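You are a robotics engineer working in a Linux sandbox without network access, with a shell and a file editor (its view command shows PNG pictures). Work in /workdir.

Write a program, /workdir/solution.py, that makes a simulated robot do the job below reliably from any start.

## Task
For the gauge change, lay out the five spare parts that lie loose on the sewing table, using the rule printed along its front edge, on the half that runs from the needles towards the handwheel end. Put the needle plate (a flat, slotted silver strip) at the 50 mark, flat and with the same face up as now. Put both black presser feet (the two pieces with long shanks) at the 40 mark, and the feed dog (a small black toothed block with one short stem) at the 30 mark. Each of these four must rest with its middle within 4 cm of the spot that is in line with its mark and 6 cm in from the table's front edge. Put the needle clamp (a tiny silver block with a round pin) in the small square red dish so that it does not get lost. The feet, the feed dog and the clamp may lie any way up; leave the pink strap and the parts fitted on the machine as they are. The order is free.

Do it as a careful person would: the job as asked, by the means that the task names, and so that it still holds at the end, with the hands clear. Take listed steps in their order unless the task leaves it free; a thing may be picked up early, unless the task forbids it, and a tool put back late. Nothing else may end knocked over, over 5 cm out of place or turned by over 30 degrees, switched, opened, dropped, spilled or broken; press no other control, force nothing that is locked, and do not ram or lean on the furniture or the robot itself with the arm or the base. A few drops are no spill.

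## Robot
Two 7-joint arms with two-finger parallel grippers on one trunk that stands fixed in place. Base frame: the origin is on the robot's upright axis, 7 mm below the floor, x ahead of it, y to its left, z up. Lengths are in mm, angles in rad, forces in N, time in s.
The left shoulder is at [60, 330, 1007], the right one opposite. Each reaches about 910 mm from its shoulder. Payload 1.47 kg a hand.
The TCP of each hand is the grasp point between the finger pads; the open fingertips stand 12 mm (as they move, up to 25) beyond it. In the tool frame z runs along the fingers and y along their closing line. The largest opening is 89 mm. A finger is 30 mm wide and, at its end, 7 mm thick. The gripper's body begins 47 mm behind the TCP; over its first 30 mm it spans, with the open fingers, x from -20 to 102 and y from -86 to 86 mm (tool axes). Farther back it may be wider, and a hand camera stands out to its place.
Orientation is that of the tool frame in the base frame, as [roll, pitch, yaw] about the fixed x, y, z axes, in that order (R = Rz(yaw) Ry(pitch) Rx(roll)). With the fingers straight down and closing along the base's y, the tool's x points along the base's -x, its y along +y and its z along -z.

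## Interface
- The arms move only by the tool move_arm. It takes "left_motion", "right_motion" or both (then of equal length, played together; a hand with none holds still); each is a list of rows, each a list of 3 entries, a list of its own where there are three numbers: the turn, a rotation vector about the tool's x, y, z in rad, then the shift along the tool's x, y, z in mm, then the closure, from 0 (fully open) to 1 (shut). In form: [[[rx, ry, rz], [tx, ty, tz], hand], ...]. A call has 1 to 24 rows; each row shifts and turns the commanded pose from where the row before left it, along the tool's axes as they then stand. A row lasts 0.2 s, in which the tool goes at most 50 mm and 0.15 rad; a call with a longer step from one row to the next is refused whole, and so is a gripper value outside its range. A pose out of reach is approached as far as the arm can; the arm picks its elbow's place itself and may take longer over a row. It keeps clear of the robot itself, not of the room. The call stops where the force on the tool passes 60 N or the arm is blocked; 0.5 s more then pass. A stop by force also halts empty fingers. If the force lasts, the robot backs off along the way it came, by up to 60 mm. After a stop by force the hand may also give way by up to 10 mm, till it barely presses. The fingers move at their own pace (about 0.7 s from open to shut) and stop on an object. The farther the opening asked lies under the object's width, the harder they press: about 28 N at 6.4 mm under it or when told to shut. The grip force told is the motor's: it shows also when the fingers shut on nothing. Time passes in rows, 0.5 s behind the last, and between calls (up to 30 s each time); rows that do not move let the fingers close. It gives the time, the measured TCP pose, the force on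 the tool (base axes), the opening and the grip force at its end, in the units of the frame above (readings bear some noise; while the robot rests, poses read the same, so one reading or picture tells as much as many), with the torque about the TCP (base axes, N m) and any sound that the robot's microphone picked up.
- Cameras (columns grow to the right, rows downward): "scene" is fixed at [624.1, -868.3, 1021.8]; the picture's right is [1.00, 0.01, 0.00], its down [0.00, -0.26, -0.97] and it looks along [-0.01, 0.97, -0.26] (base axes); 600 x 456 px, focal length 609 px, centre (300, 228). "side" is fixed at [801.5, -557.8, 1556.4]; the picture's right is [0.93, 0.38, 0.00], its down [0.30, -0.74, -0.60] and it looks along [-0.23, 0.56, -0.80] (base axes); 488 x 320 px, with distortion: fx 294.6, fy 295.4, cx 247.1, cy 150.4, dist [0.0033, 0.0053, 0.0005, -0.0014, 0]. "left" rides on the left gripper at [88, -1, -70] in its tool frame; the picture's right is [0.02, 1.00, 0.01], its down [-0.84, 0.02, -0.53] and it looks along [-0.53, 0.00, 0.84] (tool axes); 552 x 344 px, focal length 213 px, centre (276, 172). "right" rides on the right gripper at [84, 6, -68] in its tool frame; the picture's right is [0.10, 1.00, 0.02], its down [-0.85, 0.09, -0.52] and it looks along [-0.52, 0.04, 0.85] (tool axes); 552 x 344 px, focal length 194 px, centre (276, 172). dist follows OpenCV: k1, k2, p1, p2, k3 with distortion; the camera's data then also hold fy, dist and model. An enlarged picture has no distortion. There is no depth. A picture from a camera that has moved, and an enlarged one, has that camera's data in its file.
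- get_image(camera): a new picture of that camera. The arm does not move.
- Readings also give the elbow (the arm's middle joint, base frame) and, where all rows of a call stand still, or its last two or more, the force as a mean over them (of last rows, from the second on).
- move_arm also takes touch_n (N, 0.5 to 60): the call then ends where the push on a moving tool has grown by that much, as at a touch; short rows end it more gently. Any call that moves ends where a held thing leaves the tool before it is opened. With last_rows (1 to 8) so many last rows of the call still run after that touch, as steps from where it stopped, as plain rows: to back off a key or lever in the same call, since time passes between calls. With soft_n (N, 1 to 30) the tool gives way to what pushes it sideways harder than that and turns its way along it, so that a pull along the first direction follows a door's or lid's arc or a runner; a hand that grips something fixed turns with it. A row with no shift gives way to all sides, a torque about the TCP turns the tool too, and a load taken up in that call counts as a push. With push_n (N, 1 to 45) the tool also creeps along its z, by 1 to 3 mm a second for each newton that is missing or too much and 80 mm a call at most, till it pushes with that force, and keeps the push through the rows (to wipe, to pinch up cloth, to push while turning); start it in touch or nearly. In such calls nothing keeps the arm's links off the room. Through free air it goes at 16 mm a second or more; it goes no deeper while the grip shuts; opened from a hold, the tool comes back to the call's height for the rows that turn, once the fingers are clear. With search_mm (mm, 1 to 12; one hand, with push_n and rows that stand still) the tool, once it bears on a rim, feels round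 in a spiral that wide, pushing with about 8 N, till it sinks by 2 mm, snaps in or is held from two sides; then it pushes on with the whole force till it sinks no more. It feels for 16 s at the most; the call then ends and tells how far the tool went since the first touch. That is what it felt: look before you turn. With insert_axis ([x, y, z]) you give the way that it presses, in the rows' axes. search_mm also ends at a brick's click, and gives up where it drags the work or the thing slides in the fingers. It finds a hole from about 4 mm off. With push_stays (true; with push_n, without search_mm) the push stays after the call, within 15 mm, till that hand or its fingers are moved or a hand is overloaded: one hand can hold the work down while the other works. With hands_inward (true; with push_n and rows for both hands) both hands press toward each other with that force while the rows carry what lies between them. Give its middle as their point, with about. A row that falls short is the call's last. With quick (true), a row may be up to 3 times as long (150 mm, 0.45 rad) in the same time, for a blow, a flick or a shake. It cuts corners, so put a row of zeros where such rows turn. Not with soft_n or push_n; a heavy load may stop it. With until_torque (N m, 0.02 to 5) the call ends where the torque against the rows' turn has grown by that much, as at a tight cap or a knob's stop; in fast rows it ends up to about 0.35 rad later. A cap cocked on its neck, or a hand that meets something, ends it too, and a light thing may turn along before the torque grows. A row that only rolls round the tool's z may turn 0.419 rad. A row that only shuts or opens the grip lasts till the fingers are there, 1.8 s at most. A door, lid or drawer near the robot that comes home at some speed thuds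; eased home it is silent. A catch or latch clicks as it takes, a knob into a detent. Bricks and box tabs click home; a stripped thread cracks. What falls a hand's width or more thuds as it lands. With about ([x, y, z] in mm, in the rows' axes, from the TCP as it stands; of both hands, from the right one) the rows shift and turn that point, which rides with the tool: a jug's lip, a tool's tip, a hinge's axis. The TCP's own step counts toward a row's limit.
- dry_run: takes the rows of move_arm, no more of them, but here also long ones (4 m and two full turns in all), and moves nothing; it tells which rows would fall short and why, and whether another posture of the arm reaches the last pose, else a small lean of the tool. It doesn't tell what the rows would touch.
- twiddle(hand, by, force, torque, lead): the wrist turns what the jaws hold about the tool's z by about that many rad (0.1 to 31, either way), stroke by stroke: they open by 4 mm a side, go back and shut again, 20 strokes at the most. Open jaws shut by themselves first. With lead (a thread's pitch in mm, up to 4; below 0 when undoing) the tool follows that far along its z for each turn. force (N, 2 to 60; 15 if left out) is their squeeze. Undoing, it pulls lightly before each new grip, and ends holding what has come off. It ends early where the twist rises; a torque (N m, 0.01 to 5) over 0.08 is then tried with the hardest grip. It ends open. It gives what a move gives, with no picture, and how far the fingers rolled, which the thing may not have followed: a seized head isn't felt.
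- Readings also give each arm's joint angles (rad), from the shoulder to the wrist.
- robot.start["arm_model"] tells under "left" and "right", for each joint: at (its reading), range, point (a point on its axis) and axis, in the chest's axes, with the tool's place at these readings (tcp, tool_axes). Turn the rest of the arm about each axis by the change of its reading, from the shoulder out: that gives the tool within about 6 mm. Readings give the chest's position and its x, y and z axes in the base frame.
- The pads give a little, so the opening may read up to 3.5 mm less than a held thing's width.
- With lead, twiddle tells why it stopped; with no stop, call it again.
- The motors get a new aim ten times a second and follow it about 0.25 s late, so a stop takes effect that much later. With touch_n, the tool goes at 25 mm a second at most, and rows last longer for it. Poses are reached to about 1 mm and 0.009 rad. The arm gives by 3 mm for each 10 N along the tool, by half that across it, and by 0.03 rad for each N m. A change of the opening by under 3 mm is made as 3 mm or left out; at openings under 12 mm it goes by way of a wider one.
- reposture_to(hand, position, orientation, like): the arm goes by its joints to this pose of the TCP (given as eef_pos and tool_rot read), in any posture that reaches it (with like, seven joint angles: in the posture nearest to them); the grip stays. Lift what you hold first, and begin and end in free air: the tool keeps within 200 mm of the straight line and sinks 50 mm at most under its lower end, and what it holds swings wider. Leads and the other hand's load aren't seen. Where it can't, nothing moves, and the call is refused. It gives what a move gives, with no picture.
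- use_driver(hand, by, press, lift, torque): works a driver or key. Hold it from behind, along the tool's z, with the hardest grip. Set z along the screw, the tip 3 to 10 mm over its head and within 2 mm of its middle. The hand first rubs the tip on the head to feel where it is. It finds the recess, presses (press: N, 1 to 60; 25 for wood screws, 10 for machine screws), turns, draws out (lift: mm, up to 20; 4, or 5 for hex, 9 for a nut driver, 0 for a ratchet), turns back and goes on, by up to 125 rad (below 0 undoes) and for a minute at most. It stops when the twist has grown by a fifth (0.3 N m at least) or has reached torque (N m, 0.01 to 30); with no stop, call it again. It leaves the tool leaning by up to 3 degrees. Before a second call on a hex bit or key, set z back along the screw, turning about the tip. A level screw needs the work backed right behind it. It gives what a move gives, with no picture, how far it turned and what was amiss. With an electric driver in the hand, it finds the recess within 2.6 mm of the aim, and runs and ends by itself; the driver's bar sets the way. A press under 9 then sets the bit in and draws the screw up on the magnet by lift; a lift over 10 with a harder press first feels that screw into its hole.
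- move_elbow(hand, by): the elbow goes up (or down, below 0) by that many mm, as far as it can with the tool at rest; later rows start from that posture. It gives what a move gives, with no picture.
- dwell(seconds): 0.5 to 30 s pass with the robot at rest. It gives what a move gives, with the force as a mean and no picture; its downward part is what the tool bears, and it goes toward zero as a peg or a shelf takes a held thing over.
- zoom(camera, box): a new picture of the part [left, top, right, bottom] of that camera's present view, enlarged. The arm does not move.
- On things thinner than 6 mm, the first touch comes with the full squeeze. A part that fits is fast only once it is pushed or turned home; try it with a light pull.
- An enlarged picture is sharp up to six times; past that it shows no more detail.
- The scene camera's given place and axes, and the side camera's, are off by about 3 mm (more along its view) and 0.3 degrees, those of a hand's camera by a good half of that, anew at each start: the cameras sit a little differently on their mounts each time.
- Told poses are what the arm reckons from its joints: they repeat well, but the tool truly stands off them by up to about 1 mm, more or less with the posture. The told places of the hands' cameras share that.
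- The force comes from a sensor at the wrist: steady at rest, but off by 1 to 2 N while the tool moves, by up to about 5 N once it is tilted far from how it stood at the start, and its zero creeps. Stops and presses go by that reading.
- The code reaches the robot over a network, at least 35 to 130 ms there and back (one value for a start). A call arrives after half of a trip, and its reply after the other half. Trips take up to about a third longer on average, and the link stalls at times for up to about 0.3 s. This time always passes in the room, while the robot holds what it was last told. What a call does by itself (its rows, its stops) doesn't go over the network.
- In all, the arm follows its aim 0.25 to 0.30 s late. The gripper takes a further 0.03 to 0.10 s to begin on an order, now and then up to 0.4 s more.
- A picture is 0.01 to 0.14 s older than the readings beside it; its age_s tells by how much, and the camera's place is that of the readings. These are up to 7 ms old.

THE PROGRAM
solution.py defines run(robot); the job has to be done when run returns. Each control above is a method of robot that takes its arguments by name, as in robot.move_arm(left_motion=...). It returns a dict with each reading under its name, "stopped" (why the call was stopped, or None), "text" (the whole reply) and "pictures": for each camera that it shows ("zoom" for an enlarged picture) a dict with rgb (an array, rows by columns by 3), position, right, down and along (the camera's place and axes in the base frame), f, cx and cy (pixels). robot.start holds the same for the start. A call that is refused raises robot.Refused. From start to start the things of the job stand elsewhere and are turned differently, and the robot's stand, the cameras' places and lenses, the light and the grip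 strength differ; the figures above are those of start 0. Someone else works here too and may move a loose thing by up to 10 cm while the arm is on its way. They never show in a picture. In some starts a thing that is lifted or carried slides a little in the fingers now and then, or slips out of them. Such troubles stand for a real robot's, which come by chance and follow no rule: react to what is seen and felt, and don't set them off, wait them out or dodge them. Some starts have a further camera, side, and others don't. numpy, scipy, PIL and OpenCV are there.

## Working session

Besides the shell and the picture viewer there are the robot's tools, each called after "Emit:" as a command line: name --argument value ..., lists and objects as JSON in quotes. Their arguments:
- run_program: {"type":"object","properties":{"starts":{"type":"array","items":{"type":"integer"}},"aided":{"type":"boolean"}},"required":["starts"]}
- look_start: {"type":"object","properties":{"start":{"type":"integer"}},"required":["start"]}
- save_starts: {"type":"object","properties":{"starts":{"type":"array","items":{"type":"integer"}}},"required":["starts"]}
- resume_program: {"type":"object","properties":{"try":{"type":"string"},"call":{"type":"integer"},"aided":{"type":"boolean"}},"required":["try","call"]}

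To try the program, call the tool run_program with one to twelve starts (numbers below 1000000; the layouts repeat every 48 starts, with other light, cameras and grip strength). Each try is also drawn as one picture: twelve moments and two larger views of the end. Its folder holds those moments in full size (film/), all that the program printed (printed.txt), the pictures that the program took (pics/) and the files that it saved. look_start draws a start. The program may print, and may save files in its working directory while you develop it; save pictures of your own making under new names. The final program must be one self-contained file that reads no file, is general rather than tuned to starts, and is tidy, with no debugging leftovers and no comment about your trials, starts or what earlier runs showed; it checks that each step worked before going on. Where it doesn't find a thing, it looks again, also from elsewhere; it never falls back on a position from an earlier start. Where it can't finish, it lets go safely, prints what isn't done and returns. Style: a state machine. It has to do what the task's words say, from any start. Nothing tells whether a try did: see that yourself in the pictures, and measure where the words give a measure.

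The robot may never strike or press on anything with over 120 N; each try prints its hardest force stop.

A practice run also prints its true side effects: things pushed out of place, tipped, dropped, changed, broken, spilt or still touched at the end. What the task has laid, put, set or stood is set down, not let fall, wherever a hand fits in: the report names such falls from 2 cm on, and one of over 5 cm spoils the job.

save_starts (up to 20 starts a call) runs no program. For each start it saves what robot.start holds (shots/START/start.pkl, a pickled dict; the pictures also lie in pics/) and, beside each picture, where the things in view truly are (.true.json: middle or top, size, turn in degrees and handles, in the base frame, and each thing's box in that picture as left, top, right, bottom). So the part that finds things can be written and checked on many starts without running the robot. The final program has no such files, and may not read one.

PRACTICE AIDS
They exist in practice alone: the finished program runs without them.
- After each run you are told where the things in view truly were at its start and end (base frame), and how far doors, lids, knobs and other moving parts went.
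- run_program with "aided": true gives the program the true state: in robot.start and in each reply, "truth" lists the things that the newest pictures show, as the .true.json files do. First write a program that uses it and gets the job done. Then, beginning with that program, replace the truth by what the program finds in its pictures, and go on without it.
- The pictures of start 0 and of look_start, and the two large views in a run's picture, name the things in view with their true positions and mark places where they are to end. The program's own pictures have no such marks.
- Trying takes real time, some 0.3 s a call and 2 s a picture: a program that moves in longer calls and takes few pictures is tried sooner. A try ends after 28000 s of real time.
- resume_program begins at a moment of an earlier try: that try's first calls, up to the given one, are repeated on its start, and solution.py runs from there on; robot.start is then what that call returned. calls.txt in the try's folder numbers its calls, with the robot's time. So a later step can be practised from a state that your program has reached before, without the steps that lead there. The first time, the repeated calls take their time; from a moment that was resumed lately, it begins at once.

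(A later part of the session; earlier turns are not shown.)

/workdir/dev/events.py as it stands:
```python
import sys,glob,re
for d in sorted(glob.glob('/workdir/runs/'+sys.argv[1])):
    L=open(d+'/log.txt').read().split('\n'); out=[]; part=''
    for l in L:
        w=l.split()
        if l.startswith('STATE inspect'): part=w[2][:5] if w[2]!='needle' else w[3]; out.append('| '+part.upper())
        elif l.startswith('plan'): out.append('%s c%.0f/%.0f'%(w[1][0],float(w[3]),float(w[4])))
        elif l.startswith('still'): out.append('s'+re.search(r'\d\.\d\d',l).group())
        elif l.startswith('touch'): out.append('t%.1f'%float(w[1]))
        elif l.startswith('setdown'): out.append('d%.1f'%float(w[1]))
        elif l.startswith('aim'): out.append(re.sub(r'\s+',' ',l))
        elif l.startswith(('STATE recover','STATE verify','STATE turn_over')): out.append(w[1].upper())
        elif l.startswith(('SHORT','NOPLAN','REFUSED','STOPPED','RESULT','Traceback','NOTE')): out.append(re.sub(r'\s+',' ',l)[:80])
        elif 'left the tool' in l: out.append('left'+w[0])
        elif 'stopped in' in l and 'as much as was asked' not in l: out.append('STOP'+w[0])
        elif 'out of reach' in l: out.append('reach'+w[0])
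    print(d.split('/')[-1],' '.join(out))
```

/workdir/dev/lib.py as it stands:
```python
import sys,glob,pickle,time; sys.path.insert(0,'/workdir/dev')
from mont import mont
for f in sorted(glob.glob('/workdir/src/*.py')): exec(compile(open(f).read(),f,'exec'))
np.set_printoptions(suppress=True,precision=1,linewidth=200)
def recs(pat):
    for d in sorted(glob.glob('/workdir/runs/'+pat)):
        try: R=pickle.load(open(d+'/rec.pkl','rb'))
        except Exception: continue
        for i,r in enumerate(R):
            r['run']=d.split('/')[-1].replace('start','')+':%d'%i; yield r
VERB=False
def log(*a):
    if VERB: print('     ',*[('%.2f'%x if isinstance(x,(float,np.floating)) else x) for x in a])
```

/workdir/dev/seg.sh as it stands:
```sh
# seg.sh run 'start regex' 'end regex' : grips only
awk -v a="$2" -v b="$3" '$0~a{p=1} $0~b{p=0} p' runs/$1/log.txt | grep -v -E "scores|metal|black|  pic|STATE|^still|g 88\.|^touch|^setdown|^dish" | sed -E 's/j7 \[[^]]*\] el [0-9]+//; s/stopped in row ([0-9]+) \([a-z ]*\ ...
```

Emit:
run_program --starts '[16,17,18,19,20,21,22,23,24,25]' --aided true

```text
start 16: the program ran to its end; ended at 332 s after 160 calls; force stops 0; side effects: none; picture: runs/014_start16/film.png
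truly, at the start (base frame, mm): three eighths needle plate middle [690.0, -19.0, 727.0], turned -49.0 degrees; 50 cm mark of the table rule top [730.0, -282.0, 726.0], turned -86.0 degrees; three eighths outer presser foot middle [748.0, 53.0, 733.0], turned -85.0 degrees; 40 cm mark of the table rule top [723.0, -187.0, 726.0], turned -86.0 degrees; three eighths inner presser foot middle [729.0, 52.0, 740.0], turned -88.0 degrees; three eighths feed dog middle [716.0, 119.0, 730.0], turned -79.0 degrees; 30 cm mark of the table rule top [717.0, -93.0, 726.0], turned -86.0 degrees; three eighths needle clamp middle [742.0, 152.0, 729.0], turned -20.0 degrees; screw dish top [688.0, 423.0, 730.0], turned -167.0 degrees; thread take-up link middle [804.0, 174.0, 903.0], turned to 0.0 degrees (shut 0.0, open 52.0); left tension knob middle [782.0, 220.0, 832.0], turned to 0.0 degrees (shut -120.0, open 120.0); right tension knob middle [785.0, 186.0, 839.0], turned to 0.0 degrees (shut -120.0, open 120.0); screw dish middle [688.0, 423.0, 733.0], turned -167.0 degrees; presser bar middle [849.0, 202.0, 791.0], slid to 2.7 (shut 0.0, open 15.0); presser foot lifter middle [880.0, 229.0, 822.0], turned to -0.0 degrees (shut 0.0, open 70.0); quarter inch inner presser foot middle [838.0, 201.0, 750.0], turned -86.0 degrees
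truly, at the end (base frame, mm): three eighths needle plate middle [730.0, -281.0, 727.0], turned -18.0 degrees; 50 cm mark of the table rule top [730.0, -282.0, 726.0], turned -86.0 degrees; three eighths outer presser foot middle [730.0, -200.0, 733.0], turned -77.0 degrees; 40 cm mark of the table rule top [723.0, -187.0, 726.0], turned -86.0 degrees; three eighths inner presser foot middle [722.0, -165.0, 733.0], turned 176.0 degrees; three eighths feed dog middle [708.0, -87.0, 730.0], turned -112.0 degrees; 30 cm mark of the table rule top [717.0, -93.0, 726.0], turned -86.0 degrees; three eighths needle clamp middle [688.0, 428.0, 733.0], turned 23.0 degrees; screw dish top [688.0, 423.0, 730.0], turned -167.0 degrees; screw dish middle [688.0, 423.0, 733.0], turned -167.0 degrees; three eighths presser foot sole middle [706.0, -203.0, 739.0], turned to 26.7 degrees (shut -4.0, open 27.0)
truly, parts that move: thread take-up link turns from 0 (shut) to 52 (open) degrees: 0 at the start, 0 to 0 on the way, 0 at the end; left tension knob turns from -120 (shut) to 120 (open) degrees: 0 at the start, 0 to 0 on the way, 0 at the end; right tension knob turns from -120 (shut) to 120 (open) degrees: 0 at the start, 0 to 0 on the way, 0 at the end; presser bar slides from 0 (shut) to 15 (open) mm: 2.7 at the start, 2.7 to 2.8 on the way, 2.8 at the end; presser foot lifter turns from 0 (shut) to 70 (open) degrees: -0 at the start, -0 to -0 on the way, -0 at the end; bobbin winder lever turns from 0 (shut) to 25 (open) degrees: 0 at the start, 0 to 0 on the way, 0 at the end; winder spindle turns from 0 (shut) to 360 (open) degrees: 0 at the start, 0 to 0 on the way, 0 at the end; three eighths presser foot sole turns from -4 (shut) to 27 (open) degrees: 27 at the start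, 26.7 to 27 on the way, 26.7 at the end
All five parts are laid out.

start 17: the program ran to its end; ended at 384 s after 193 calls; force stops 0; side effects: none; picture: runs/014_start17/film.png
truly, at the start (base frame, mm): three eighths needle plate middle [619.0, -102.0, 792.0], turned -103.0 degrees; 50 cm mark of the table rule top [639.0, -415.0, 790.0], turned -92.0 degrees; three eighths outer presser foot middle [695.0, -50.0, 799.0], turned -90.0 degrees; 40 cm mark of the table rule top [642.0, -310.0, 790.0], turned -92.0 degrees; three eighths inner presser foot middle [673.0, -49.0, 806.0], turned -93.0 degrees; three eighths feed dog middle [665.0, 26.0, 795.0], turned -85.0 degrees; 30 cm mark of the table rule top [645.0, -206.0, 790.0], turned -92.0 degrees; three eighths needle clamp middle [698.0, 59.0, 794.0], turned -26.0 degrees; screw dish top [700.0, 361.0, 794.0], turned -53.0 degrees; reverse lever middle [750.0, -299.0, 862.0], turned to -0.0 degrees (shut 0.0, open 24.0); bobbin winder lever middle [798.0, -269.0, 1027.0], turned to 0.0 degrees (shut 0.0, open 25.0); stitch length dial middle [736.0, -201.0, 843.0], turned to 0.0 degrees (shut -192.0, open 135.0); winder spindle middle [802.0, -241.0, 1025.0], turned to 0.0 degrees (shut 0.0, open 360.0); handwheel middle [800.0, -347.0, 957.0], turned to 0.0 degrees (shut 0.0, open 360.0); three eighths presser foot sole middle [668.0, -48.0, 804.0], turned to 27.0 degrees (shut -4.0, open 27.0); left tension knob middle [749.0, 130.0, 907.0], turned to 0.0 degrees (shut -120.0, open 120.0)
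truly, at the end (base frame, mm): three eighths needle plate middle [640.0, -415.0, 792.0], turned -111.0 degrees; 50 cm mark of the table rule top [639.0, -415.0, 790.0], turned -92.0 degrees; three eighths outer presser foot middle [649.0, -325.0, 799.0], turned -93.0 degrees; 40 cm mark of the table rule top [642.0, -310.0, 790.0], turned -92.0 degrees; three eighths inner presser foot middle [649.0, -286.0, 798.0], turned 160.0 degrees; three eighths feed dog middle [645.0, -206.0, 795.0], turned -98.0 degrees; 30 cm mark of the table rule top [645.0, -206.0, 790.0], turned -92.0 degrees; three eighths needle clamp middle [703.0, 360.0, 798.0], turned -33.0 degrees; screw dish top [700.0, 360.0, 794.0], turned -53.0 degrees; three eighths presser foot sole middle [623.0, -321.0, 804.0], turned to 26.9 degrees (shut -4.0, open 27.0); screw dish middle [700.0, 360.0, 797.0], turned -53.0 degrees; handwheel middle [800.0, -347.0, 957.0], turned to 0.0 degrees (shut 0.0, open 360.0); reverse lever middle [750.0, -299.0, 862.0], turned to -0.0 degrees (shut 0.0, open 24.0); speed knob middle [789.0, -481.0, 815.0], turned to 0.0 degrees (shut -70.0, open 70.0); power switch middle [793.0, -549.0, 831.0], turned to -13.0 degrees (shut -13.0, open 13.0); bobbin winder lever middle [798.0, -269.0, 1027.0], turned to 0.0 degrees (shut 0.0, open 25.0)
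truly, parts that move: reverse lever turns from 0 (shut) to 24 (open) degrees: -0 at the start, -0 to -0 on the way, -0 at the end; bobbin winder lever turns from 0 (shut) to 25 (open) degrees: 0 at the start, 0 to 0 on the way, 0 at the end; stitch length dial turns from -192 (shut) to 135 (open) degrees: 0 at the start, 0 to 0 on the way, 0 at the end; winder spindle turns from 0 (shut) to 360 (open) degrees: 0 at the start, 0 to 0 on the way, 0 at the end; handwheel turns from 0 (shut) to 360 (open) degrees: 0 at the start, 0 to 0 on the way, 0 at the end; three eighths presser foot sole turns from -4 (shut) to 27 (open) degrees: 27 at the start, 26.8 to 27 on the way, 26.9 at the end; left tension knob turns from -120 (shut) to 120 (open) degrees: 0 at the start, 0 to 0 on the way, 0 at the end; lamp key slides from 0 (shut) to 3 (open) mm: -0 at the start, -0 to -0 on the way, -0 at the end
All five parts are laid out.

start 18: the program ran to its end; ended at 372 s after 182 calls; force stops 0; side effects: none; picture: runs/014_start18/film.png
truly, at the start (base frame, mm): three eighths needle plate middle [635.0, 23.0, 730.0], turned -155.0 degrees; 50 cm mark of the table rule top [677.0, -246.0, 728.0], turned -84.0 degrees; three eighths outer presser foot middle [685.0, 89.0, 736.0], turned -83.0 degrees; 40 cm mark of the table rule top [668.0, -152.0, 728.0], turned -84.0 degrees; three eighths inner presser foot middle [666.0, 88.0, 743.0], turned -86.0 degrees; three eighths feed dog middle [650.0, 155.0, 732.0], turned -78.0 degrees; 30 cm mark of the table rule top [658.0, -57.0, 728.0], turned -84.0 degrees; three eighths needle clamp middle [676.0, 188.0, 731.0], turned -18.0 degrees; screw dish top [752.0, 492.0, 732.0], turned -65.0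 degrees; thread take-up link middle [737.0, 213.0, 906.0], turned to 0.0 degrees (shut 0.0, open 52.0); left tension knob middle [714.0, 257.0, 834.0], turned to 0.0 degrees (shut -120.0, open 120.0); right tension knob middle [717.0, 223.0, 842.0], turned to 0.0 degrees (shut -120.0, open 120.0); stitch key middle [730.0, 179.0, 856.0], slid to -0.0 (shut 0.0, open 3.0); lamp key middle [732.0, 159.0, 856.0], slid to -0.0 (shut 0.0, open 3.0); bobbin winder lever middle [804.0, -96.0, 943.0], turned to 0.0 degrees (shut 0.0, open 25.0); winder spindle middle [805.0, -71.0, 941.0], turned to 0.0 degrees (shut 0.0, open 360.0)
truly, at the end (base frame, mm): three eighths needle plate middle [678.0, -247.0, 730.0], turned -155.0 degrees; 50 cm mark of the table rule top [677.0, -246.0, 728.0], turned -84.0 degrees; three eighths outer presser foot middle [674.0, -165.0, 736.0], turned -87.0 degrees; 40 cm mark of the table rule top [668.0, -152.0, 728.0], turned -84.0 degrees; three eighths inner presser foot middle [665.0, -127.0, 736.0], turned 172.0 degrees; three eighths feed dog middle [660.0, -56.0, 732.0], turned -82.0 degrees; 30 cm mark of the table rule top [658.0, -57.0, 728.0], turned -84.0 degrees; three eighths needle clamp middle [751.0, 492.0, 735.0], turned -18.0 degrees; screw dish top [752.0, 492.0, 732.0], turned -65.0 degrees; left tension knob middle [714.0, 257.0, 834.0], turned to 0.0 degrees (shut -120.0, open 120.0); screw dish middle [752.0, 492.0, 735.0], turned -65.0 degrees; right tension knob middle [717.0, 223.0, 842.0], turned to 0.0 degrees (shut -120.0, open 120.0); thread take-up link middle [737.0, 213.0, 906.0], turned to 0.0 degrees (shut 0.0, open 52.0); three eighths presser foot sole middle [650.0, -165.0, 741.0], turned to 27.0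 degrees (shut -4.0, open 27.0)
truly, parts that move: thread take-up link turns from 0 (shut) to 52 (open) degrees: 0 at the start, 0 to 0 on the way, 0 at the end; left tension knob turns from -120 (shut) to 120 (open) degrees: 0 at the start, 0 to 0 on the way, 0 at the end; right tension knob turns from -120 (shut) to 120 (open) degrees: 0 at the start, 0 to 0 on the way, 0 at the end; stitch key slides from 0 (shut) to 3 (open) mm: -0 at the start, -0 to -0 on the way, -0 at the end; lamp key slides from 0 (shut) to 3 (open) mm: -0 at the start, -0 to -0 on the way, -0 at the end; bobbin winder lever turns from 0 (shut) to 25 (open) degrees: 0 at the start, 0 to 0 on the way, 0 at the end; winder spindle turns from 0 (shut) to 360 (open) degrees: 0 at the start, 0 to 0 on the way, 0 at the end; reverse lever turns from 0 (shut) to 24 (open) degrees: -0 at the start, -0 to -0 on the way, -0 at the end
All five parts are laid out.

start 19: the program ran to its end; ended at 364 s after 178 calls; force stops 0; side effects: none; picture: runs/014_start19/film.png
truly, at the start (base frame, mm): three eighths needle plate middle [656.0, 43.0, 719.0], turned 10.0 degrees; 50 cm mark of the table rule top [700.0, -207.0, 718.0], turned -84.0 degrees; three eighths outer presser foot middle [704.0, 124.0, 725.0], turned -82.0 degrees; 40 cm mark of the table rule top [689.0, -114.0, 718.0], turned -84.0 degrees; three eighths inner presser foot middle [685.0, 122.0, 732.0], turned -85.0 degrees; three eighths feed dog middle [668.0, 188.0, 722.0], turned -77.0 degrees; 30 cm mark of the table rule top [679.0, -21.0, 718.0], turned -84.0 degrees; three eighths needle clamp middle [693.0, 221.0, 721.0], turned -18.0 degrees; screw dish top [724.0, 468.0, 721.0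], turned -110.0 degrees; bobbin winder lever middle [823.0, -58.0, 930.0], turned to 0.0 degrees (shut 0.0, open 25.0); reverse lever middle [784.0, -91.0, 782.0], turned to -0.0 degrees (shut 0.0, open 24.0); winder spindle middle [823.0, -33.0, 928.0], turned to 0.0 degrees (shut 0.0, open 360.0); stitch length dial middle [759.0, -6.0, 765.0], turned to 0.0 degrees (shut -192.0, open 135.0); handwheel middle [834.0, -128.0, 868.0], turned to 0.0 degrees (shut 0.0, open 360.0); three eighths presser foot sole middle [680.0, 122.0, 731.0], turned to 27.0 degrees (shut -4.0, open 27.0); thread take-up link middle [754.0, 246.0, 893.0], turned to 0.0 degrees (shut 0.0, open 52.0)
truly, at the end (base frame, mm): three eighths needle plate middle [701.0, -206.0, 719.0], turned 8.0 degrees; 50 cm mark of the table rule top [700.0, -207.0, 718.0], turned -84.0 degrees; three eighths outer presser foot middle [687.0, -99.0, 725.0], turned -103.0 degrees; 40 cm mark of the table rule top [689.0, -114.0, 718.0], turned -84.0 degrees; three eighths inner presser foot middle [690.0, -135.0, 725.0], turned -155.0 degrees; three eighths feed dog middle [679.0, -23.0, 722.0], turned -79.0 degrees; 30 cm mark of the table rule top [679.0, -21.0, 718.0], turned -84.0 degrees; three eighths needle clamp middle [724.0, 466.0, 725.0], turned 12.0 degrees; screw dish top [724.0, 468.0, 721.0], turned -110.0 degrees; screw dish middle [724.0, 468.0, 724.0], turned -110.0 degrees; left tension knob middle [730.0, 290.0, 823.0], turned to 0.0 degrees (shut -120.0, open 120.0); right tension knob middle [733.0, 256.0, 830.0], turned to 0.0 degrees (shut -120.0, open 120.0); thread take-up link middle [754.0, 246.0, 893.0], turned to 0.0 degrees (shut 0.0, open 52.0); denim strap middle [638.0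, 278.0, 644.0], its own corners [[390.0, 335.0, 509.0], [376.0, 269.0, 509.0], [934.0, 262.0, 719.0], [929.0, 329.0, 719.0]], 82% lying open; stitch key middle [747.0, 213.0, 844.0], slid to -0.0 (shut 0.0, open 3.0); quarter inch needle clamp middle [779.0, 273.0, 781.0], turned -84.0 degrees
truly, parts that move: bobbin winder lever turns from 0 (shut) to 25 (open) degrees: 0 at the start, 0 to 0 on the way, 0 at the end; reverse lever turns from 0 (shut) to 24 (open) degrees: -0 at the start, -0 to -0 on the way, -0 at the end; winder spindle turns from 0 (shut) to 360 (open) degrees: 0 at the start, 0 to 0 on the way, 0 at the end; stitch length dial turns from -192 (shut) to 135 (open) degrees: 0 at the start, 0 to 0 on the way, 0 at the end; handwheel turns from 0 (shut) to 360 (open) degrees: 0 at the start, 0 to 0 on the way, 0 at the end; three eighths presser foot sole turns from -4 (shut) to 27 (open) degrees: 27 at the start, 26.6 to 27 on the way, 26.6 at the end; thread take-up link turns from 0 (shut) to 52 (open) degrees: 0 at the start, 0 to 0 on the way, 0 at the end; lamp key slides from 0 (shut) to 3 (open) mm: -0 at the start, -0 to -0 on the way, -0 at the end
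All five parts are laid out.

start 20: the program ran to its end; ended at 338 s after 155 calls; force stops 0; side effects: none; picture: runs/014_start20/film.png
truly, at the start (base frame, mm): three eighths needle plate middle [612.0, -47.0, 729.0], turned 171.0 degrees; 50 cm mark of the table rule top [614.0, -342.0, 728.0], turned -94.0 degrees; three eighths outer presser foot middle [680.0, -10.0, 736.0], turned -93.0 degrees; 40 cm mark of the table rule top [621.0, -247.0, 728.0], turned -94.0 degrees; three eighths inner presser foot middle [661.0, -8.0, 743.0], turned -96.0 degrees; three eighths feed dog middle [657.0, 61.0, 732.0], turned -87.0 degrees; 30 cm mark of the table rule top [628.0, -151.0, 728.0], turned -94.0 degrees; three eighths needle clamp middle [688.0, 90.0, 731.0], turned -28.0 degrees; screw dish top [846.0, 387.0, 732.0], turned 45.0 degrees; bobbin winder lever middle [766.0, -215.0, 945.0], turned to 0.0 degrees (shut 0.0, open 25.0); handwheel middle [764.0, -287.0, 881.0], turned to 0.0 degrees (shut 0.0, open 360.0); winder spindle middle [771.0, -190.0, 943.0], turned to 0.0 degrees (shut 0.0, open 360.0); reverse lever middle [721.0, -241.0, 794.0], turned to -0.0 degrees (shut 0.0, open 24.0); stitch length dial middle [711.0, -150.0, 777.0], turned to 0.0 degrees (shut -192.0, open 135.0); thread take-up link middle [753.0, 104.0, 908.0], turned to 0.0 degrees (shut 0.0, open 52.0); speed knob middle [749.0, -409.0, 751.0], turned to 0.0 degrees (shut -70.0, open 70.0)
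truly, at the end (base frame, mm): three eighths needle plate middle [615.0, -342.0, 729.0], turned 170.0 degrees; 50 cm mark of the table rule top [614.0, -342.0, 728.0], turned -94.0 degrees; three eighths outer presser foot middle [625.0, -261.0, 736.0], turned -84.0 degrees; 40 cm mark of the table rule top [621.0, -247.0, 728.0], turned -94.0 degrees; three eighths inner presser foot middle [622.0, -225.0, 736.0], turned 173.0 degrees; three eighths feed dog middle [629.0, -151.0, 732.0], turned -91.0 degrees; 30 cm mark of the table rule top [628.0, -151.0, 728.0], turned -94.0 degrees; three eighths needle clamp middle [844.0, 388.0, 735.0], turned -28.0 degrees; screw dish top [844.0, 390.0, 732.0], turned 45.0 degrees; three eighths presser foot sole middle [601.0, -261.0, 741.0], turned to 26.2 degrees (shut -4.0, open 27.0); handwheel middle [764.0, -287.0, 881.0], turned to 0.0 degrees (shut 0.0, open 360.0); reverse lever middle [721.0, -241.0, 794.0], turned to -0.0 degrees (shut 0.0, open 24.0); bobbin winder lever middle [766.0, -215.0, 945.0], turned to 0.0 degrees (shut 0.0, open 25.0)
truly, parts that move: bobbin winder lever turns from 0 (shut) to 25 (open) degrees: 0 at the start, 0 to 0 on the way, 0 at the end; handwheel turns from 0 (shut) to 360 (open) degrees: 0 at the start, 0 to 0 on the way, 0 at the end; winder spindle turns from 0 (shut) to 360 (open) degrees: 0 at the start, 0 to 0 on the way, 0 at the end; reverse lever turns from 0 (shut) to 24 (open) degrees: -0 at the start, -0 to -0 on the way, -0 at the end; stitch length dial turns from -192 (shut) to 135 (open) degrees: 0 at the start, 0 to 0 on the way, 0 at the end; thread take-up link turns from 0 (shut) to 52 (open) degrees: 0 at the start, 0 to 0 on the way, 0 at the end; speed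 knob turns from -70 (shut) to 70 (open) degrees: 0 at the start, 0 to 0 on the way, 0 at the end; power switch turns from -13 (shut) to 13 (open) degrees: -13 at the start, -13 to -13 on the way, -13 at the end
All five parts are laid out.

start 21: the program ran to its end; ended at 303 s after 147 calls; force stops 0; side effects: none; picture: runs/014_start21/film.png
truly, at the start (base frame, mm): three eighths needle plate middle [659.0, -115.0, 715.0], turned 3.0 degrees; 50 cm mark of the table rule top [614.0, -356.0, 714.0], turned -95.0 degrees; three eighths outer presser foot middle [685.0, -29.0, 722.0], turned -94.0 degrees; 40 cm mark of the table rule top [622.0, -262.0, 714.0], turned -95.0 degrees; three eighths inner presser foot middle [665.0, -27.0, 728.0], turned -97.0 degrees; three eighths feed dog middle [663.0, 41.0, 718.0], turned -88.0 degrees; 30 cm mark of the table rule top [631.0, -168.0, 714.0], turned -95.0 degrees; three eighths needle clamp middle [694.0, 69.0, 717.0], turned -29.0 degrees; screw dish top [720.0, 281.0, 718.0], turned -16.0 degrees; bobbin winder lever middle [766.0, -233.0, 928.0], turned to 0.0 degrees (shut 0.0, open 25.0); winder spindle middle [771.0, -209.0, 926.0], turned to 0.0 degrees (shut 0.0, open 360.0); right tension knob middle [741.0, 96.0, 827.0], turned to 0.0 degrees (shut -120.0, open 120.0); stitch key middle [746.0, 50.0, 841.0], slid to -0.0 (shut 0.0, open 3.0); lamp key middle [744.0, 30.0, 841.0], slid to -0.0 (shut 0.0, open 3.0); left tension knob middle [744.0, 130.0, 820.0], turned to 0.0 degrees (shut -120.0, open 120.0); handwheel middle [763.0, -304.0, 865.0], turned to 0.0 degrees (shut 0.0, open 360.0)
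truly, at the end (base frame, mm): three eighths needle plate middle [614.0, -355.0, 715.0], turned 3.0 degrees; 50 cm mark of the table rule top [614.0, -356.0, 714.0], turned -95.0 degrees; three eighths outer presser foot middle [627.0, -278.0, 722.0], turned -87.0 degrees; 40 cm mark of the table rule top [622.0, -262.0, 714.0], turned -95.0 degrees; three eighths inner presser foot middle [625.0, -240.0, 721.0], turned 167.0 degrees; three eighths feed dog middle [633.0, -168.0, 718.0], turned -93.0 degrees; 30 cm mark of the table rule top [631.0, -168.0, 714.0], turned -95.0 degrees; three eighths needle clamp middle [721.0, 278.0, 721.0], turned -10.0 degrees; screw dish top [721.0, 278.0, 718.0], turned -16.0 degrees; three eighths presser foot sole middle [603.0, -277.0, 727.0], turned to 26.7 degrees (shut -4.0, open 27.0); power switch middle [745.0, -485.0, 751.0], turned to -13.0 degrees (shut -13.0, open 13.0); speed knob middle [746.0, -424.0, 737.0], turned to 0.0 degrees (shut -70.0, open 70.0); handwheel middle [763.0, -304.0, 865.0], turned to 0.0 degrees (shut 0.0, open 360.0); reverse lever middle [721.0, -258.0, 779.0], turned to -0.0 degrees (shut 0.0, open 24.0); screw dish middle [721.0, 278.0, 720.0], turned -16.0 degrees; bobbin winder lever middle [766.0, -233.0, 928.0], turned to 0.0 degrees (shut 0.0, open 25.0)
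truly, parts that move: bobbin winder lever turns from 0 (shut) to 25 (open) degrees: 0 at the start, 0 to 0 on the way, 0 at the end; winder spindle turns from 0 (shut) to 360 (open) degrees: 0 at the start, 0 to 0 on the way, 0 at the end; right tension knob turns from -120 (shut) to 120 (open) degrees: 0 at the start, 0 to 0 on the way, 0 at the end; stitch key slides from 0 (shut) to 3 (open) mm: -0 at the start, -0 to -0 on the way, -0 at the end; lamp key slides from 0 (shut) to 3 (open) mm: -0 at the start, -0 to -0 on the way, -0 at the end; left tension knob turns from -120 (shut) to 120 (open) degrees: 0 at the start, 0 to 0 on the way, 0 at the end; handwheel turns from 0 (shut) to 360 (open) degrees: 0 at the start, 0 to 0 on the way, 0 at the end; reverse lever turns from 0 (shut) to 24 (open) degrees: -0 at the start, -0 to -0 on the way, -0 at the end
All five parts are laid out.

start 22: the program ran to its end; ended at 395 s after 191 calls; force stops 0; side effects: none; picture: runs/014_start22/film.png
truly, at the start (base frame, mm): three eighths needle plate middle [722.0, -88.0, 789.0], turned -5.0 degrees; 50 cm mark of the table rule top [670.0, -385.0, 787.0], turned -91.0 degrees; three eighths outer presser foot middle [722.0, -19.0, 796.0], turned -89.0 degrees; 40 cm mark of the table rule top [672.0, -281.0, 787.0], turned -91.0 degrees; three eighths inner presser foot middle [700.0, -18.0, 803.0], turned -92.0 degrees; three eighths feed dog middle [692.0, 57.0, 792.0], turned -84.0 degrees; 30 cm mark of the table rule top [674.0, -176.0, 787.0], turned -91.0 degrees; three eighths needle clamp middle [724.0, 90.0, 791.0], turned -25.0 degrees; screw dish top [873.0, 389.0, 792.0], turned 13.0 degrees; reverse lever middle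 [780.0, -268.0, 859.0], turned to -0.0 degrees (shut 0.0, open 24.0); handwheel middle [830.0, -316.0, 954.0], turned to 0.0 degrees (shut 0.0, open 360.0); bobbin winder lever middle [828.0, -237.0, 1024.0], turned to 0.0 degrees (shut 0.0, open 25.0); stitch length dial middle [765.0, -170.0, 840.0], turned to 0.0 degrees (shut -192.0, open 135.0); winder spindle middle [832.0, -210.0, 1022.0], turned to 0.0 degrees (shut 0.0, open 360.0); right tension knob middle [774.0, 123.0, 913.0], turned to 0.0 degrees (shut -120.0, open 120.0); left tension knob middle [774.0, 161.0, 904.0], turned to 0.0 degrees (shut -120.0, open 120.0)
truly, at the end (base frame, mm): three eighths needle plate middle [674.0, -386.0, 789.0], turned -2.0 degrees; 50 cm mark of the table rule top [670.0, -385.0, 787.0], turned -91.0 degrees; three eighths outer presser foot middle [679.0, -294.0, 796.0], turned -90.0 degrees; 40 cm mark of the table rule top [672.0, -281.0, 787.0], turned -91.0 degrees; three eighths inner presser foot middle [674.0, -255.0, 795.0], turned 161.0 degrees; three eighths feed dog middle [675.0, -176.0, 792.0], turned -101.0 degrees; 30 cm mark of the table rule top [674.0, -176.0, 787.0], turned -91.0 degrees; three eighths needle clamp middle [873.0, 388.0, 795.0], turned -35.0 degrees; screw dish top [873.0, 389.0, 792.0], turned 13.0 degrees; three eighths presser foot sole middle [653.0, -292.0, 801.0], turned to 27.0 degrees (shut -4.0, open 27.0); handwheel middle [830.0, -316.0, 954.0], turned to 0.0 degrees (shut 0.0, open 360.0); reverse lever middle [780.0, -268.0, 859.0], turned to -0.0 degrees (shut 0.0, open 24.0)
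truly, parts that move: reverse lever turns from 0 (shut) to 24 (open) degrees: -0 at the start, -0 to -0 on the way, -0 at the end; handwheel turns from 0 (shut) to 360 (open) degrees: 0 at the start, 0 to 0 on the way, 0 at the end; bobbin winder lever turns from 0 (shut) to 25 (open) degrees: 0 at the start, 0 to 0 on the way, 0 at the end; stitch length dial turns from -192 (shut) to 135 (open) degrees: 0 at the start, 0 to 0 on the way, 0 at the end; winder spindle turns from 0 (shut) to 360 (open) degrees: 0 at the start, 0 to 0 on the way, 0 at the end; right tension knob turns from -120 (shut) to 120 (open) degrees: 0 at the start, 0 to 0 on the way, 0 at the end; left tension knob turns from -120 (shut) to 120 (open) degrees: 0 at the start, 0 to 0 on the way, 0 at the end; speed knob turns from -70 (shut) to 70 (open) degrees: 0 at the start, 0 to 0 on the way, 0 at the end
All five parts are laid out.

start 23: the program ran to its end; ended at 336 s after 153 calls; force stops 0; side effects: none; picture: runs/014_start23/film.png
truly, at the start (base frame, mm): three eighths needle plate middle [718.0, -92.0, 710.0], turned -71.0 degrees; 50 cm mark of the table rule top [707.0, -323.0, 709.0], turned -94.0 degrees; three eighths outer presser foot middle [770.0, 0.0, 717.0], turned -93.0 degrees; 40 cm mark of the table rule top [713.0, -230.0, 709.0], turned -94.0 degrees; three eighths inner presser foot middle [751.0, 2.0, 723.0], turned -96.0 degrees; three eighths feed dog middle [747.0, 69.0, 713.0], turned -87.0 degrees; 30 cm mark of the table rule top [720.0, -137.0, 709.0], turned -94.0 degrees; three eighths needle clamp middle [778.0, 97.0, 712.0], turned -28.0 degrees; screw dish top [818.0, 360.0, 713.0], turned 75.0 degrees; bobbin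 winder lever middle [854.0, -199.0, 920.0], turned to 0.0 degrees (shut 0.0, open 25.0); right tension knob middle [823.0, 124.0, 821.0], turned to 0.0 degrees (shut -120.0, open 120.0); left tension knob middle [826.0, 157.0, 813.0], turned to 0.0 degrees (shut -120.0, open 120.0); thread take-up link middle [841.0, 110.0, 884.0], turned to 0.0 degrees (shut 0.0, open 52.0); handwheel middle [852.0, -269.0, 858.0], turned to 0.0 degrees (shut 0.0, open 360.0); winder spindle middle [859.0, -175.0, 918.0], turned to 0.0 degrees (shut 0.0, open 360.0); stitch key middle [829.0, 79.0, 834.0], slid to -0.0 (shut 0.0, open 3.0)
truly, at the end (base frame, mm): three eighths needle plate middle [703.0, -317.0, 710.0], turned -11.0 degrees; 50 cm mark of the table rule top [707.0, -323.0, 709.0], turned -94.0 degrees; three eighths outer presser foot middle [717.0, -243.0, 717.0], turned -84.0 degrees; 40 cm mark of the table rule top [713.0, -230.0, 709.0], turned -94.0 degrees; three eighths inner presser foot middle [715.0, -210.0, 716.0], turned 175.0 degrees; three eighths feed dog middle [711.0, -110.0, 713.0], turned -120.0 degrees; 30 cm mark of the table rule top [720.0, -137.0, 709.0], turned -94.0 degrees; three eighths needle clamp middle [818.0, 360.0, 716.0], turned -28.0 degrees; screw dish top [818.0, 360.0, 713.0], turned 75.0 degrees; three eighths presser foot sole middle [693.0, -244.0, 722.0], turned to 27.0 degrees (shut -4.0, open 27.0)
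truly, parts that move: bobbin winder lever turns from 0 (shut) to 25 (open) degrees: 0 at the start, 0 to 0 on the way, 0 at the end; right tension knob turns from -120 (shut) to 120 (open) degrees: 0 at the start, 0 to 0 on the way, 0 at the end; left tension knob turns from -120 (shut) to 120 (open) degrees: 0 at the start, 0 to 0 on the way, 0 at the end; thread take-up link turns from 0 (shut) to 52 (open) degrees: 0 at the start, 0 to 0 on the way, 0 at the end; handwheel turns from 0 (shut) to 360 (open) degrees: 0 at the start, 0 to 0 on the way, 0 at the end; winder spindle turns from 0 (shut) to 360 (open) degrees: 0 at the start, 0 to 0 on the way, 0 at the end; stitch key slides from 0 (shut) to 3 (open) mm: -0 at the start, -0 to -0 on the way, -0 at the end; reverse lever turns from 0 (shut) to 24 (open) degrees: -0 at the start, -0 to -0 on the way, -0 at the end
All five parts are laid out.

start 24: the program ran to its end; ended at 351 s after 162 calls; force stops 0; side effects: none; picture: runs/014_start24/film.png
truly, at the start (base frame, mm): three eighths needle plate middle [649.0, -8.0, 720.0], turned 134.0 degrees; 50 cm mark of the table rule top [666.0, -278.0, 718.0], turned -84.0 degrees; three eighths outer presser foot middle [671.0, 55.0, 726.0], turned -82.0 degrees; 40 cm mark of the table rule top [656.0, -184.0, 718.0], turned -84.0 degrees; three eighths inner presser foot middle [651.0, 54.0, 733.0], turned -85.0 degrees; three eighths feed dog middle [636.0, 120.0, 723.0], turned -77.0 degrees; 30 cm mark of the table rule top [645.0, -91.0, 718.0], turned -84.0 degrees; three eighths needle clamp middle [661.0, 154.0, 722.0], turned -18.0 degrees; screw dish top [577.0, 337.0, 722.0], turned 73.0 degrees; thread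 take-up link middle [722.0, 179.0, 895.0], turned to 0.0 degrees (shut 0.0, open 52.0); right tension knob middle [702.0, 189.0, 832.0], turned to 0.0 degrees (shut -120.0, open 120.0); stitch key middle [715.0, 145.0, 845.0], slid to -0.0 (shut 0.0, open 3.0); left tension knob middle [698.0, 223.0, 824.0], turned to 0.0 degrees (shut -120.0, open 120.0); lamp key middle [717.0, 125.0, 845.0], slid to -0.0 (shut 0.0, open 3.0); three eighths presser foot sole middle [647.0, 54.0, 731.0], turned to 27.0 degrees (shut -4.0, open 27.0); screw dish middle [577.0, 337.0, 725.0], turned 73.0 degrees
truly, at the end (base frame, mm): three eighths needle plate middle [667.0, -278.0, 720.0], turned 134.0 degrees; 50 cm mark of the table rule top [666.0, -278.0, 718.0], turned -84.0 degrees; three eighths outer presser foot middle [662.0, -199.0, 726.0], turned -83.0 degrees; 40 cm mark of the table rule top [656.0, -184.0, 718.0], turned -84.0 degrees; three eighths inner presser foot middle [655.0, -163.0, 726.0], turned 173.0 degrees; three eighths feed dog middle [640.0, -90.0, 723.0], turned -101.0 degrees; 30 cm mark of the table rule top [645.0, -91.0, 718.0], turned -84.0 degrees; three eighths needle clamp middle [577.0, 336.0, 725.0], turned -17.0 degrees; screw dish top [578.0, 337.0, 722.0], turned 73.0 degrees; screw dish middle [578.0, 337.0, 725.0], turned 73.0 degrees; three eighths presser foot sole middle [638.0, -200.0, 731.0], turned to 26.2 degrees (shut -4.0, open 27.0); left tension knob middle [698.0, 223.0, 824.0], turned to 0.0 degrees (shut -120.0, open 120.0); right tension knob middle [702.0, 189.0, 832.0], turned to 0.0 degrees (shut -120.0, open 120.0); power switch middle [820.0, -379.0, 756.0], turned to -13.0 degrees (shut -13.0, open 13.0)
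truly, parts that move: thread take-up link turns from 0 (shut) to 52 (open) degrees: 0 at the start, 0 to 0 on the way, 0 at the end; right tension knob turns from -120 (shut) to 120 (open) degrees: 0 at the start, 0 to 0 on the way, 0 at the end; stitch key slides from 0 (shut) to 3 (open) mm: -0 at the start, -0 to -0 on the way, -0 at the end; left tension knob turns from -120 (shut) to 120 (open) degrees: 0 at the start, 0 to 0 on the way, 0 at the end; lamp key slides from 0 (shut) to 3 (open) mm: -0 at the start, -0 to -0 on the way, -0 at the end; three eighths presser foot sole turns from -4 (shut) to 27 (open) degrees: 27 at the start, 26.2 to 27 on the way, 26.2 at the end; bobbin winder lever turns from 0 (shut) to 25 (open) degrees: 0 at the start, 0 to 0 on the way, 0 at the end; winder spindle turns from 0 (shut) to 360 (open) degrees: 0 at the start, 0 to 0 on the way, 0 at the end
All five parts are laid out.

start 25: the program ran to its end; ended at 529 s after 241 calls; force stops 0; side effects: dog wide on the floor; dog wide was dropped, not set down; picture: runs/014_start25/film.png
truly, at the start (base frame, mm): three eighths needle plate middle [627.0, -30.0, 707.0], turned 11.0 degrees; 50 cm mark of the table rule top [663.0, -291.0, 706.0], turned -90.0 degrees; three eighths outer presser foot middle [704.0, 35.0, 713.0], turned -88.0 degrees; 40 cm mark of the table rule top [663.0, -198.0, 706.0], turned -90.0 degrees; three eighths inner presser foot middle [685.0, 35.0, 720.0], turned -92.0 degrees; three eighths feed dog middle [676.0, 102.0, 710.0], turned -83.0 degrees; 30 cm mark of the table rule top [663.0, -105.0, 706.0], turned -90.0 degrees; three eighths needle clamp middle [704.0, 132.0, 709.0], turned -24.0 degrees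; screw dish top [798.0, 329.0, 710.0], turned 166.0 degrees; bobbin winder lever middle [801.0, -157.0, 916.0], turned to 0.0 degrees (shut 0.0, open 25.0); reverse lever middle [759.0, -186.0, 769.0], turned to -0.0 degrees (shut 0.0, open 24.0); handwheel middle [804.0, -228.0, 854.0], turned to 0.0 degrees (shut 0.0, open 360.0); winder spindle middle [804.0, -133.0, 914.0], turned to 0.0 degrees (shut 0.0, open 360.0); thread take-up link middle [766.0, 150.0, 880.0], turned to 0.0 degrees (shut 0.0, open 52.0); stitch length dial middle [744.0, -99.0, 753.0], turned to 0.0 degrees (shut -192.0, open 135.0); left tension knob middle [748.0, 196.0, 810.0], turned to 0.0 degrees (shut -120.0, open 120.0)
truly, at the end (base frame, mm): three eighths needle plate middle [665.0, -291.0, 707.0], turned 10.0 degrees; 50 cm mark of the table rule top [663.0, -291.0, 706.0], turned -90.0 degrees; three eighths outer presser foot middle [669.0, -215.0, 713.0], turned -87.0 degrees; 40 cm mark of the table rule top [663.0, -198.0, 706.0], turned -90.0 degrees; three eighths inner presser foot middle [665.0, -176.0, 713.0], turned 177.0 degrees; three eighths feed dog middle [445.0, -308.0, 3.0], turned -133.0 degrees; 30 cm mark of the table rule top [663.0, -105.0, 706.0], turned -90.0 degrees; three eighths needle clamp middle [798.0, 329.0, 713.0], turned -4.0 degrees; screw dish top [798.0, 329.0, 710.0], turned 166.0 degrees; three eighths presser foot sole middle [646.0, -214.0, 718.0], turned to 26.9 degrees (shut -4.0, open 27.0); power switch middle [803.0, -407.0, 742.0], turned to -13.0 degrees (shut -13.0, open 13.0); left tension knob middle [748.0, 196.0, 810.0], turned to 0.0 degrees (shut -120.0, open 120.0); speed knob middle [798.0, -347.0, 728.0], turned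 to 0.0 degrees (shut -70.0, open 70.0)
truly, parts that move: bobbin winder lever turns from 0 (shut) to 25 (open) degrees: 0 at the start, 0 to 0 on the way, 0 at the end; reverse lever turns from 0 (shut) to 24 (open) degrees: -0 at the start, -0 to -0 on the way, -0 at the end; handwheel turns from 0 (shut) to 360 (open) degrees: 0 at the start, 0 to 0 on the way, 0 at the end; winder spindle turns from 0 (shut) to 360 (open) degrees: 0 at the start, 0 to 0 on the way, 0 at the end; thread take-up link turns from 0 (shut) to 52 (open) degrees: 0 at the start, 0 to 0 on the way, 0 at the end; stitch length dial turns from -192 (shut) to 135 (open) degrees: 0 at the start, 0 to 0 on the way, 0 at the end; left tension knob turns from -120 (shut) to 120 (open) degrees: 0 at the start, 0 to 0 on the way, 0 at the end; speed knob turns from -70 (shut) to 70 (open) degrees: 0 at the start, 0 to 0 on the way, 0 at the end
Not done: feed dog
```

```bash
cd /workdir && python3 dev/events.py '014*'
```

```text
014_start16 | PLATE r c0/0 s0.70 t-0.5 d-0.3 | OUTER r c2/2 s1.17 t1.1 d2.0 | INNER r c1/1 s1.15 t0.6 d1.4 | FEED l c1/1 s1.00 t-0.5 d-0.2 | CLAMP l c6/6 s0.49 t0.2 left#132 aim [-1.2 1.2] d2.8 VERIFY SHORT [ 0.3 -1.2 -2.9] 0.34 [0.3 0.2] RESULT OK plate 1 outer 15 inner 22 dog 11 clamp 5 calls 160
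014_start17 | PLATE r c0/0 s0.89 t-0.8 | PLATE r c1/1 s0.71 t-0.8 d-0.9 | OUTER r c0/0 s0.83 t-0.6 d0.6 | INNER r c0/0 s0.96 t-0.9 d-0.2 | FEED r c0/0 s1.06 t-1.1 d-0.9 | CLAMP l c5/5 s0.51 t0.4 aim [-1.4 2.2] d0.8 VERIFY RESULT OK plate 1 outer 17 inner 25 dog 0 clamp 3 calls 193
014_start18 | PLATE r c0/0 s0.73 t-2.6 d-2.6 | OUTER l c1/1 s0.92 t-3.0 left#61 d-2.3 | OUTER r c0/0 s0.69 t-2.9 d-1.8 | INNER r c1/1 s0.82 t-2.3 d-1.3 | FEED l c0/0 s0.97 t-3.3 d-3.2 | CLAMP l c8/8 s0.45 t-2.5 aim [ 1.4 -0.3] d-2.7 VERIFY RESULT OK plate 1 outer 14 inner 25 dog 2 clamp 1 calls 182
014_start19 | PLATE r c0/0 s0.86 t0.8 left#33 RECOVER | PLATE r c0/0 s0.86 t1.1 d1.3 | OUTER l c1/1 s0.92 t2.2 d2.8 | INNER r c1/1 s0.89 t1.8 d4.1 | OUTER | FEED l c0/0 s0.97 t1.6 d3.1 | CLAMP SHORT [ 3.1 0.2 -1.8] -0.25 [-0.3 -0.2] l c9/9 s0.53 t3.2 aim [-4.2 2.2] d2.9 VERIFY RESULT OK plate 1 outer 15 inner 21 dog 2 clamp 2 calls 178
014_start20 | PLATE r c0/0 s0.64 t-0.0 d0.2 | OUTER r c1/1 s0.94 t0.7 d2.3 | INNER r c0/0 s0.70 t0.6 d1.3 | FEED r c0/0 s1.04 t0.1 d0.3 | CLAMP l c5/5 s0.45 t1.6 aim [-2.9 2.5] d1.4 VERIFY RESULT OK plate 1 outer 15 inner 22 dog 1 clamp 2 calls 155
014_start21 | PLATE r c1/1 s0.85 t-1.2 d-0.9 | OUTER r c1/1 s0.91 t-0.6 d0.2 | INNER r c0/0 s0.91 t-1.2 d-0.1 | FEED r c0/0 s0.96 t-1.1 d-1.0 | CLAMP l c8/8 s0.47 t0.1 aim [-2.8 -5. ] d-0.4 VERIFY RESULT OK plate 1 outer 17 inner 22 dog 2 clamp 0 calls 147
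014_start22 | PLATE r c5/5 s0.79 t2.7 left#33 RECOVER | PLATE r c3/3 s0.06 | PLATE r c0/0 s0.87 t1.3 left#70 RECOVER | PLATE | OUTER r c1/1 s0.97 t2.0 d2.9 | INNER r c0/0 s0.78 t1.4 d1.9 | FEED r c1/1 s1.04 t1.7 d2.7 | CLAMP l c5/5 s0.44 t3.0 aim [-2.8 1.6] d3.3 VERIFY RESULT OK plate 4 outer 15 inner 26 dog 1 clamp 1 calls 191
014_start23 | PLATE r c2/2 s0.78 t-2.8 d-2.9 | OUTER r c1/1 s1.14 t-2.0 d-1.5 | INNER r c1/1 s0.98 t-2.5 d0.2 | FEED l c1/1 s1.08 t-2.2 d-2.0 | CLAMP l c11/11 s0.46 t-1.6 aim [-1.5 1.6] d-2.2 VERIFY RESULT OK plate 7 outer 14 inner 20 dog 28 clamp 0 calls 153
014_start24 | PLATE r c0/0 s0.74 t-0.5 d-0.7 | OUTER r c1/1 s0.89 t-0.2 d0.4 | INNER r c0/0 s0.71 t-0.7 d0.1 | FEED l c0/0 s0.99 t-1.2 d-1.1 | CLAMP l c8/8 s0.44 t-0.1 aim [-0.9 0.7] d-0.7 VERIFY RESULT OK plate 1 outer 16 inner 21 dog 5 clamp 1 calls 162
014_start25 | PLATE r c0/0 s0.67 t2.5 d2.5 | OUTER r c1/1 s0.97 t3.1 d4.0 | INNER r c0/0 s0.74 t2.5 d3.6 | FEED l c0/0 s1.07 t2.9 left#97 left#99 d8.8 | FEED | FEED SHORT [ 2.1 -1.9 -2.1] 0.29 [-0. 0.2] | FEED | CLAMP l c7/7 s0.36 t3.8 aim [-1.4 5.9] d3.6 VERIFY RESULT BAD plate 2 outer 18 inner 22 dog 298 clamp 0 calls 241
```

```bash
cd /workdir && sh dev/seg.sh 014_start25 'STATE inspect feed' 'STATE inspect needle' | head -30; grep -n "  pic" runs/014_start25/log.txt | sed -n 28,40p; cat dev/show.py
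```

```text
found {'feed dog': [73.0, 13.0], 'needle c': [41.0, 42.0]}
plan left cost 0.28 0.28 turn 90.00 yaw 10.12 -19.88 lean [3.9 0.7] [ 3.8 -1.4] w 23.85 35.85 to [269.4  -6. ] lift 8.00
   #92 197s l 24  [659.3, 115.3, 777.1] F [-0.3, 0.8, -0.3] g 36.10 0.10  
   #93 198s l 3  [669.2, 100.1, 770.3] F [-0.2, 0.6, 0.2] g 36.10 0.10  
   #95 202s l 20  [668.6, 99.9, 731.2] F [-0.1, 0.0, 0.7] g 36.10 0.10  T14
   #96 203s l 3  [668.6, 99.8, 732.2] F [-0.4, 0.3, 0.0] g 36.10 0.00  
   #97 206s l 2  [669.7, 99.1, 736.1] F [-0.6, -0.6, 2.0] g 22.80 0.20  LEFT2
   #98 207s l 2  [669.5, 100.9, 735.8] F [-1.7, 1.0, 2.9] g 18.60 0.10  
   #99 209s l 2  [669.8, 100.2, 736.8] F [-0.1, -0.1, 1.5] g 15.20 0.00  LEFT2
   #100 210s l 2  [669.6, 100.4, 737.1] F [-0.8, 0.5, 1.3] g 12.50 0.30  
   #101 211s l 2  [669.7, 100.0, 737.5] F [-0.2, -0.7, 2.4] g 8.40 0.10  
   #102 213s l 2  [670.0, 100.7, 737.7] F [-0.8, 0.2, 3.6] g 5.70 19.90  
   #103 214s l 2  [670.0, 100.7, 737.7] F [-0.6, 0.4, 3.2] g 5.70 20.10  
   #104 216s l 7  [668.9, 99.1, 737.7] F [-0.1, 0.3, 0.0] g 5.70 19.70  
     TRUE e eighths feed dog [66. 12.  7.] -> [262.  -2.  10.] yaw -107.00 tilt 78
   #105 220s l 16  [650.9, -91.5, 740.6] F [-0.2, 0.5, -0.2] g 5.70 19.80  
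     TRUE e eighths feed dog [262.  -2.  10.] -> [263.  -2.   7.] yaw -111.00 tilt 79
   #106 222s l 14  [651.1, -93.0, 737.8] F [-0.6, 0.1, 0.3] g 5.70 20.00  T4
   #107 223s l 14  [651.8, -92.0, 737.8] F [0.1, 0.4, 0.5] g 5.70 19.90  T4
     TRUE e eighths feed dog [262.  -2.   7.] -> [259.  -1.   7.] yaw -113.00 tilt 79
   #108 224s l 2  [651.5, -92.3, 738.2] F [-0.4, -0.7, 1.0] g 12.90 0.00  
     TRUE e eighths feed dog [259.  -1.   7.] -> [258.  -1.  48.] yaw -154.00 tilt 89
   #109 226s l 6  [651.0, -92.3, 779.5] F [-0.6, 0.2, -0.3] g 12.90 0.10  
     TRUE e eighths feed dog [258.  -1.  48.] -> [286. -86.  92.] yaw -30.00 tilt 93
     TRUE e eighths feed dog [286. -86.  92.] -> [ 482. -220. -700.] yaw -133.00 tilt 80
found {}
found {'outer pr': [390.0, -6.0], 'inner pr': [347.0, 0.0]}
reposture left [-0.4 -0.2  0.   2.4  0.   1.   0. ] [-0.4 -0.2 -0.   2.4 -0.   1.   0. ] None
found {'outer pr': [390.0, -5.0], 'inner pr': [349.0, 1.0], 'needle p': [465.0, 2.0]}
found {'needle c': [41.0, 42.0]}
228:  pic 27 look left [269.4  -6. ] (80, 58) eye [225.   -5.5 200.5]
230:  pic 28 look left [269.4  -6. ] (80, 58) eye [314.6  -5.  200.1]
236:  pic 29 look left [269.4  -6. ] (160, 110) eye [314.7  -4.4 220. ]
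238:  pic 30 look left [269.4  -6. ] (160, 110) eye [224.2  -5.5 219. ]
248:  pic 31 look right [372.5   9.3] (160, 90) eye [416.9  11.3 220.8]
250:  pic 32 look right [372.5   9.3] (160, 90) eye [327.6  10.8 220.9]
258:  pic 33 look right [139.7  14. ] (160, 90) eye [184.4  15.6 220.6]
260:  pic 34 look right [139.7  14. ] (160, 90) eye [ 94.3  15.  220.3]
267:  pic 35 look left [-55.9  14. ] (160, 90) eye [-101.    15.2  220.6]
269:  pic 36 look left [-55.9  14. ] (160, 90) eye [-12.   15.  220.8]
277:  pic 37 look left [269.4  -6. ] (80, 58) eye [225.   -5.3 199.9]
279:  pic 38 look left [269.4  -6. ] (80, 58) eye [314.3  -5.8 200.3]
285:  pic 39 look left [269.4  -6. ] (160, 110) eye [314.1  -4.9 219.5]
exec(open('/workdir/dev/lib.py').read())
# usage: show.py pattern idx,idx,... [half] [cols] [scale] [raw]
pat=sys.argv[1]; idx=[int(x) for x in sys.argv[2].split(',')]
R=list(recs(pat)); ims=[];labs=[]
half=[float(x) for x in sys.argv[3].split(',')] if len(sys.argv)>3 and sys.argv[3]!='-' else None
for i in idx:
    r=R[i]; T=Table(*r['table'])
    if len(sys.argv)>6: ims.append(r['pic']['rgb'])
    else:
        v=TopView(T,r['pic'],r['uv'],half or r['half'])
        ims.append((np.clip(v.colour*0.8,0,1)*255*np.where(v.seen,1,0.5)[...,None]).astype(np.uint8)[::-1])
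    labs.append(r['run'])
mont([i[...,::-1] for i in ims],int(sys.argv[4]) if len(sys.argv)>4 else 3,'/tmp/m.png',float(sys.argv[5]) if len(sys.argv)>5 else 1,labs)
```

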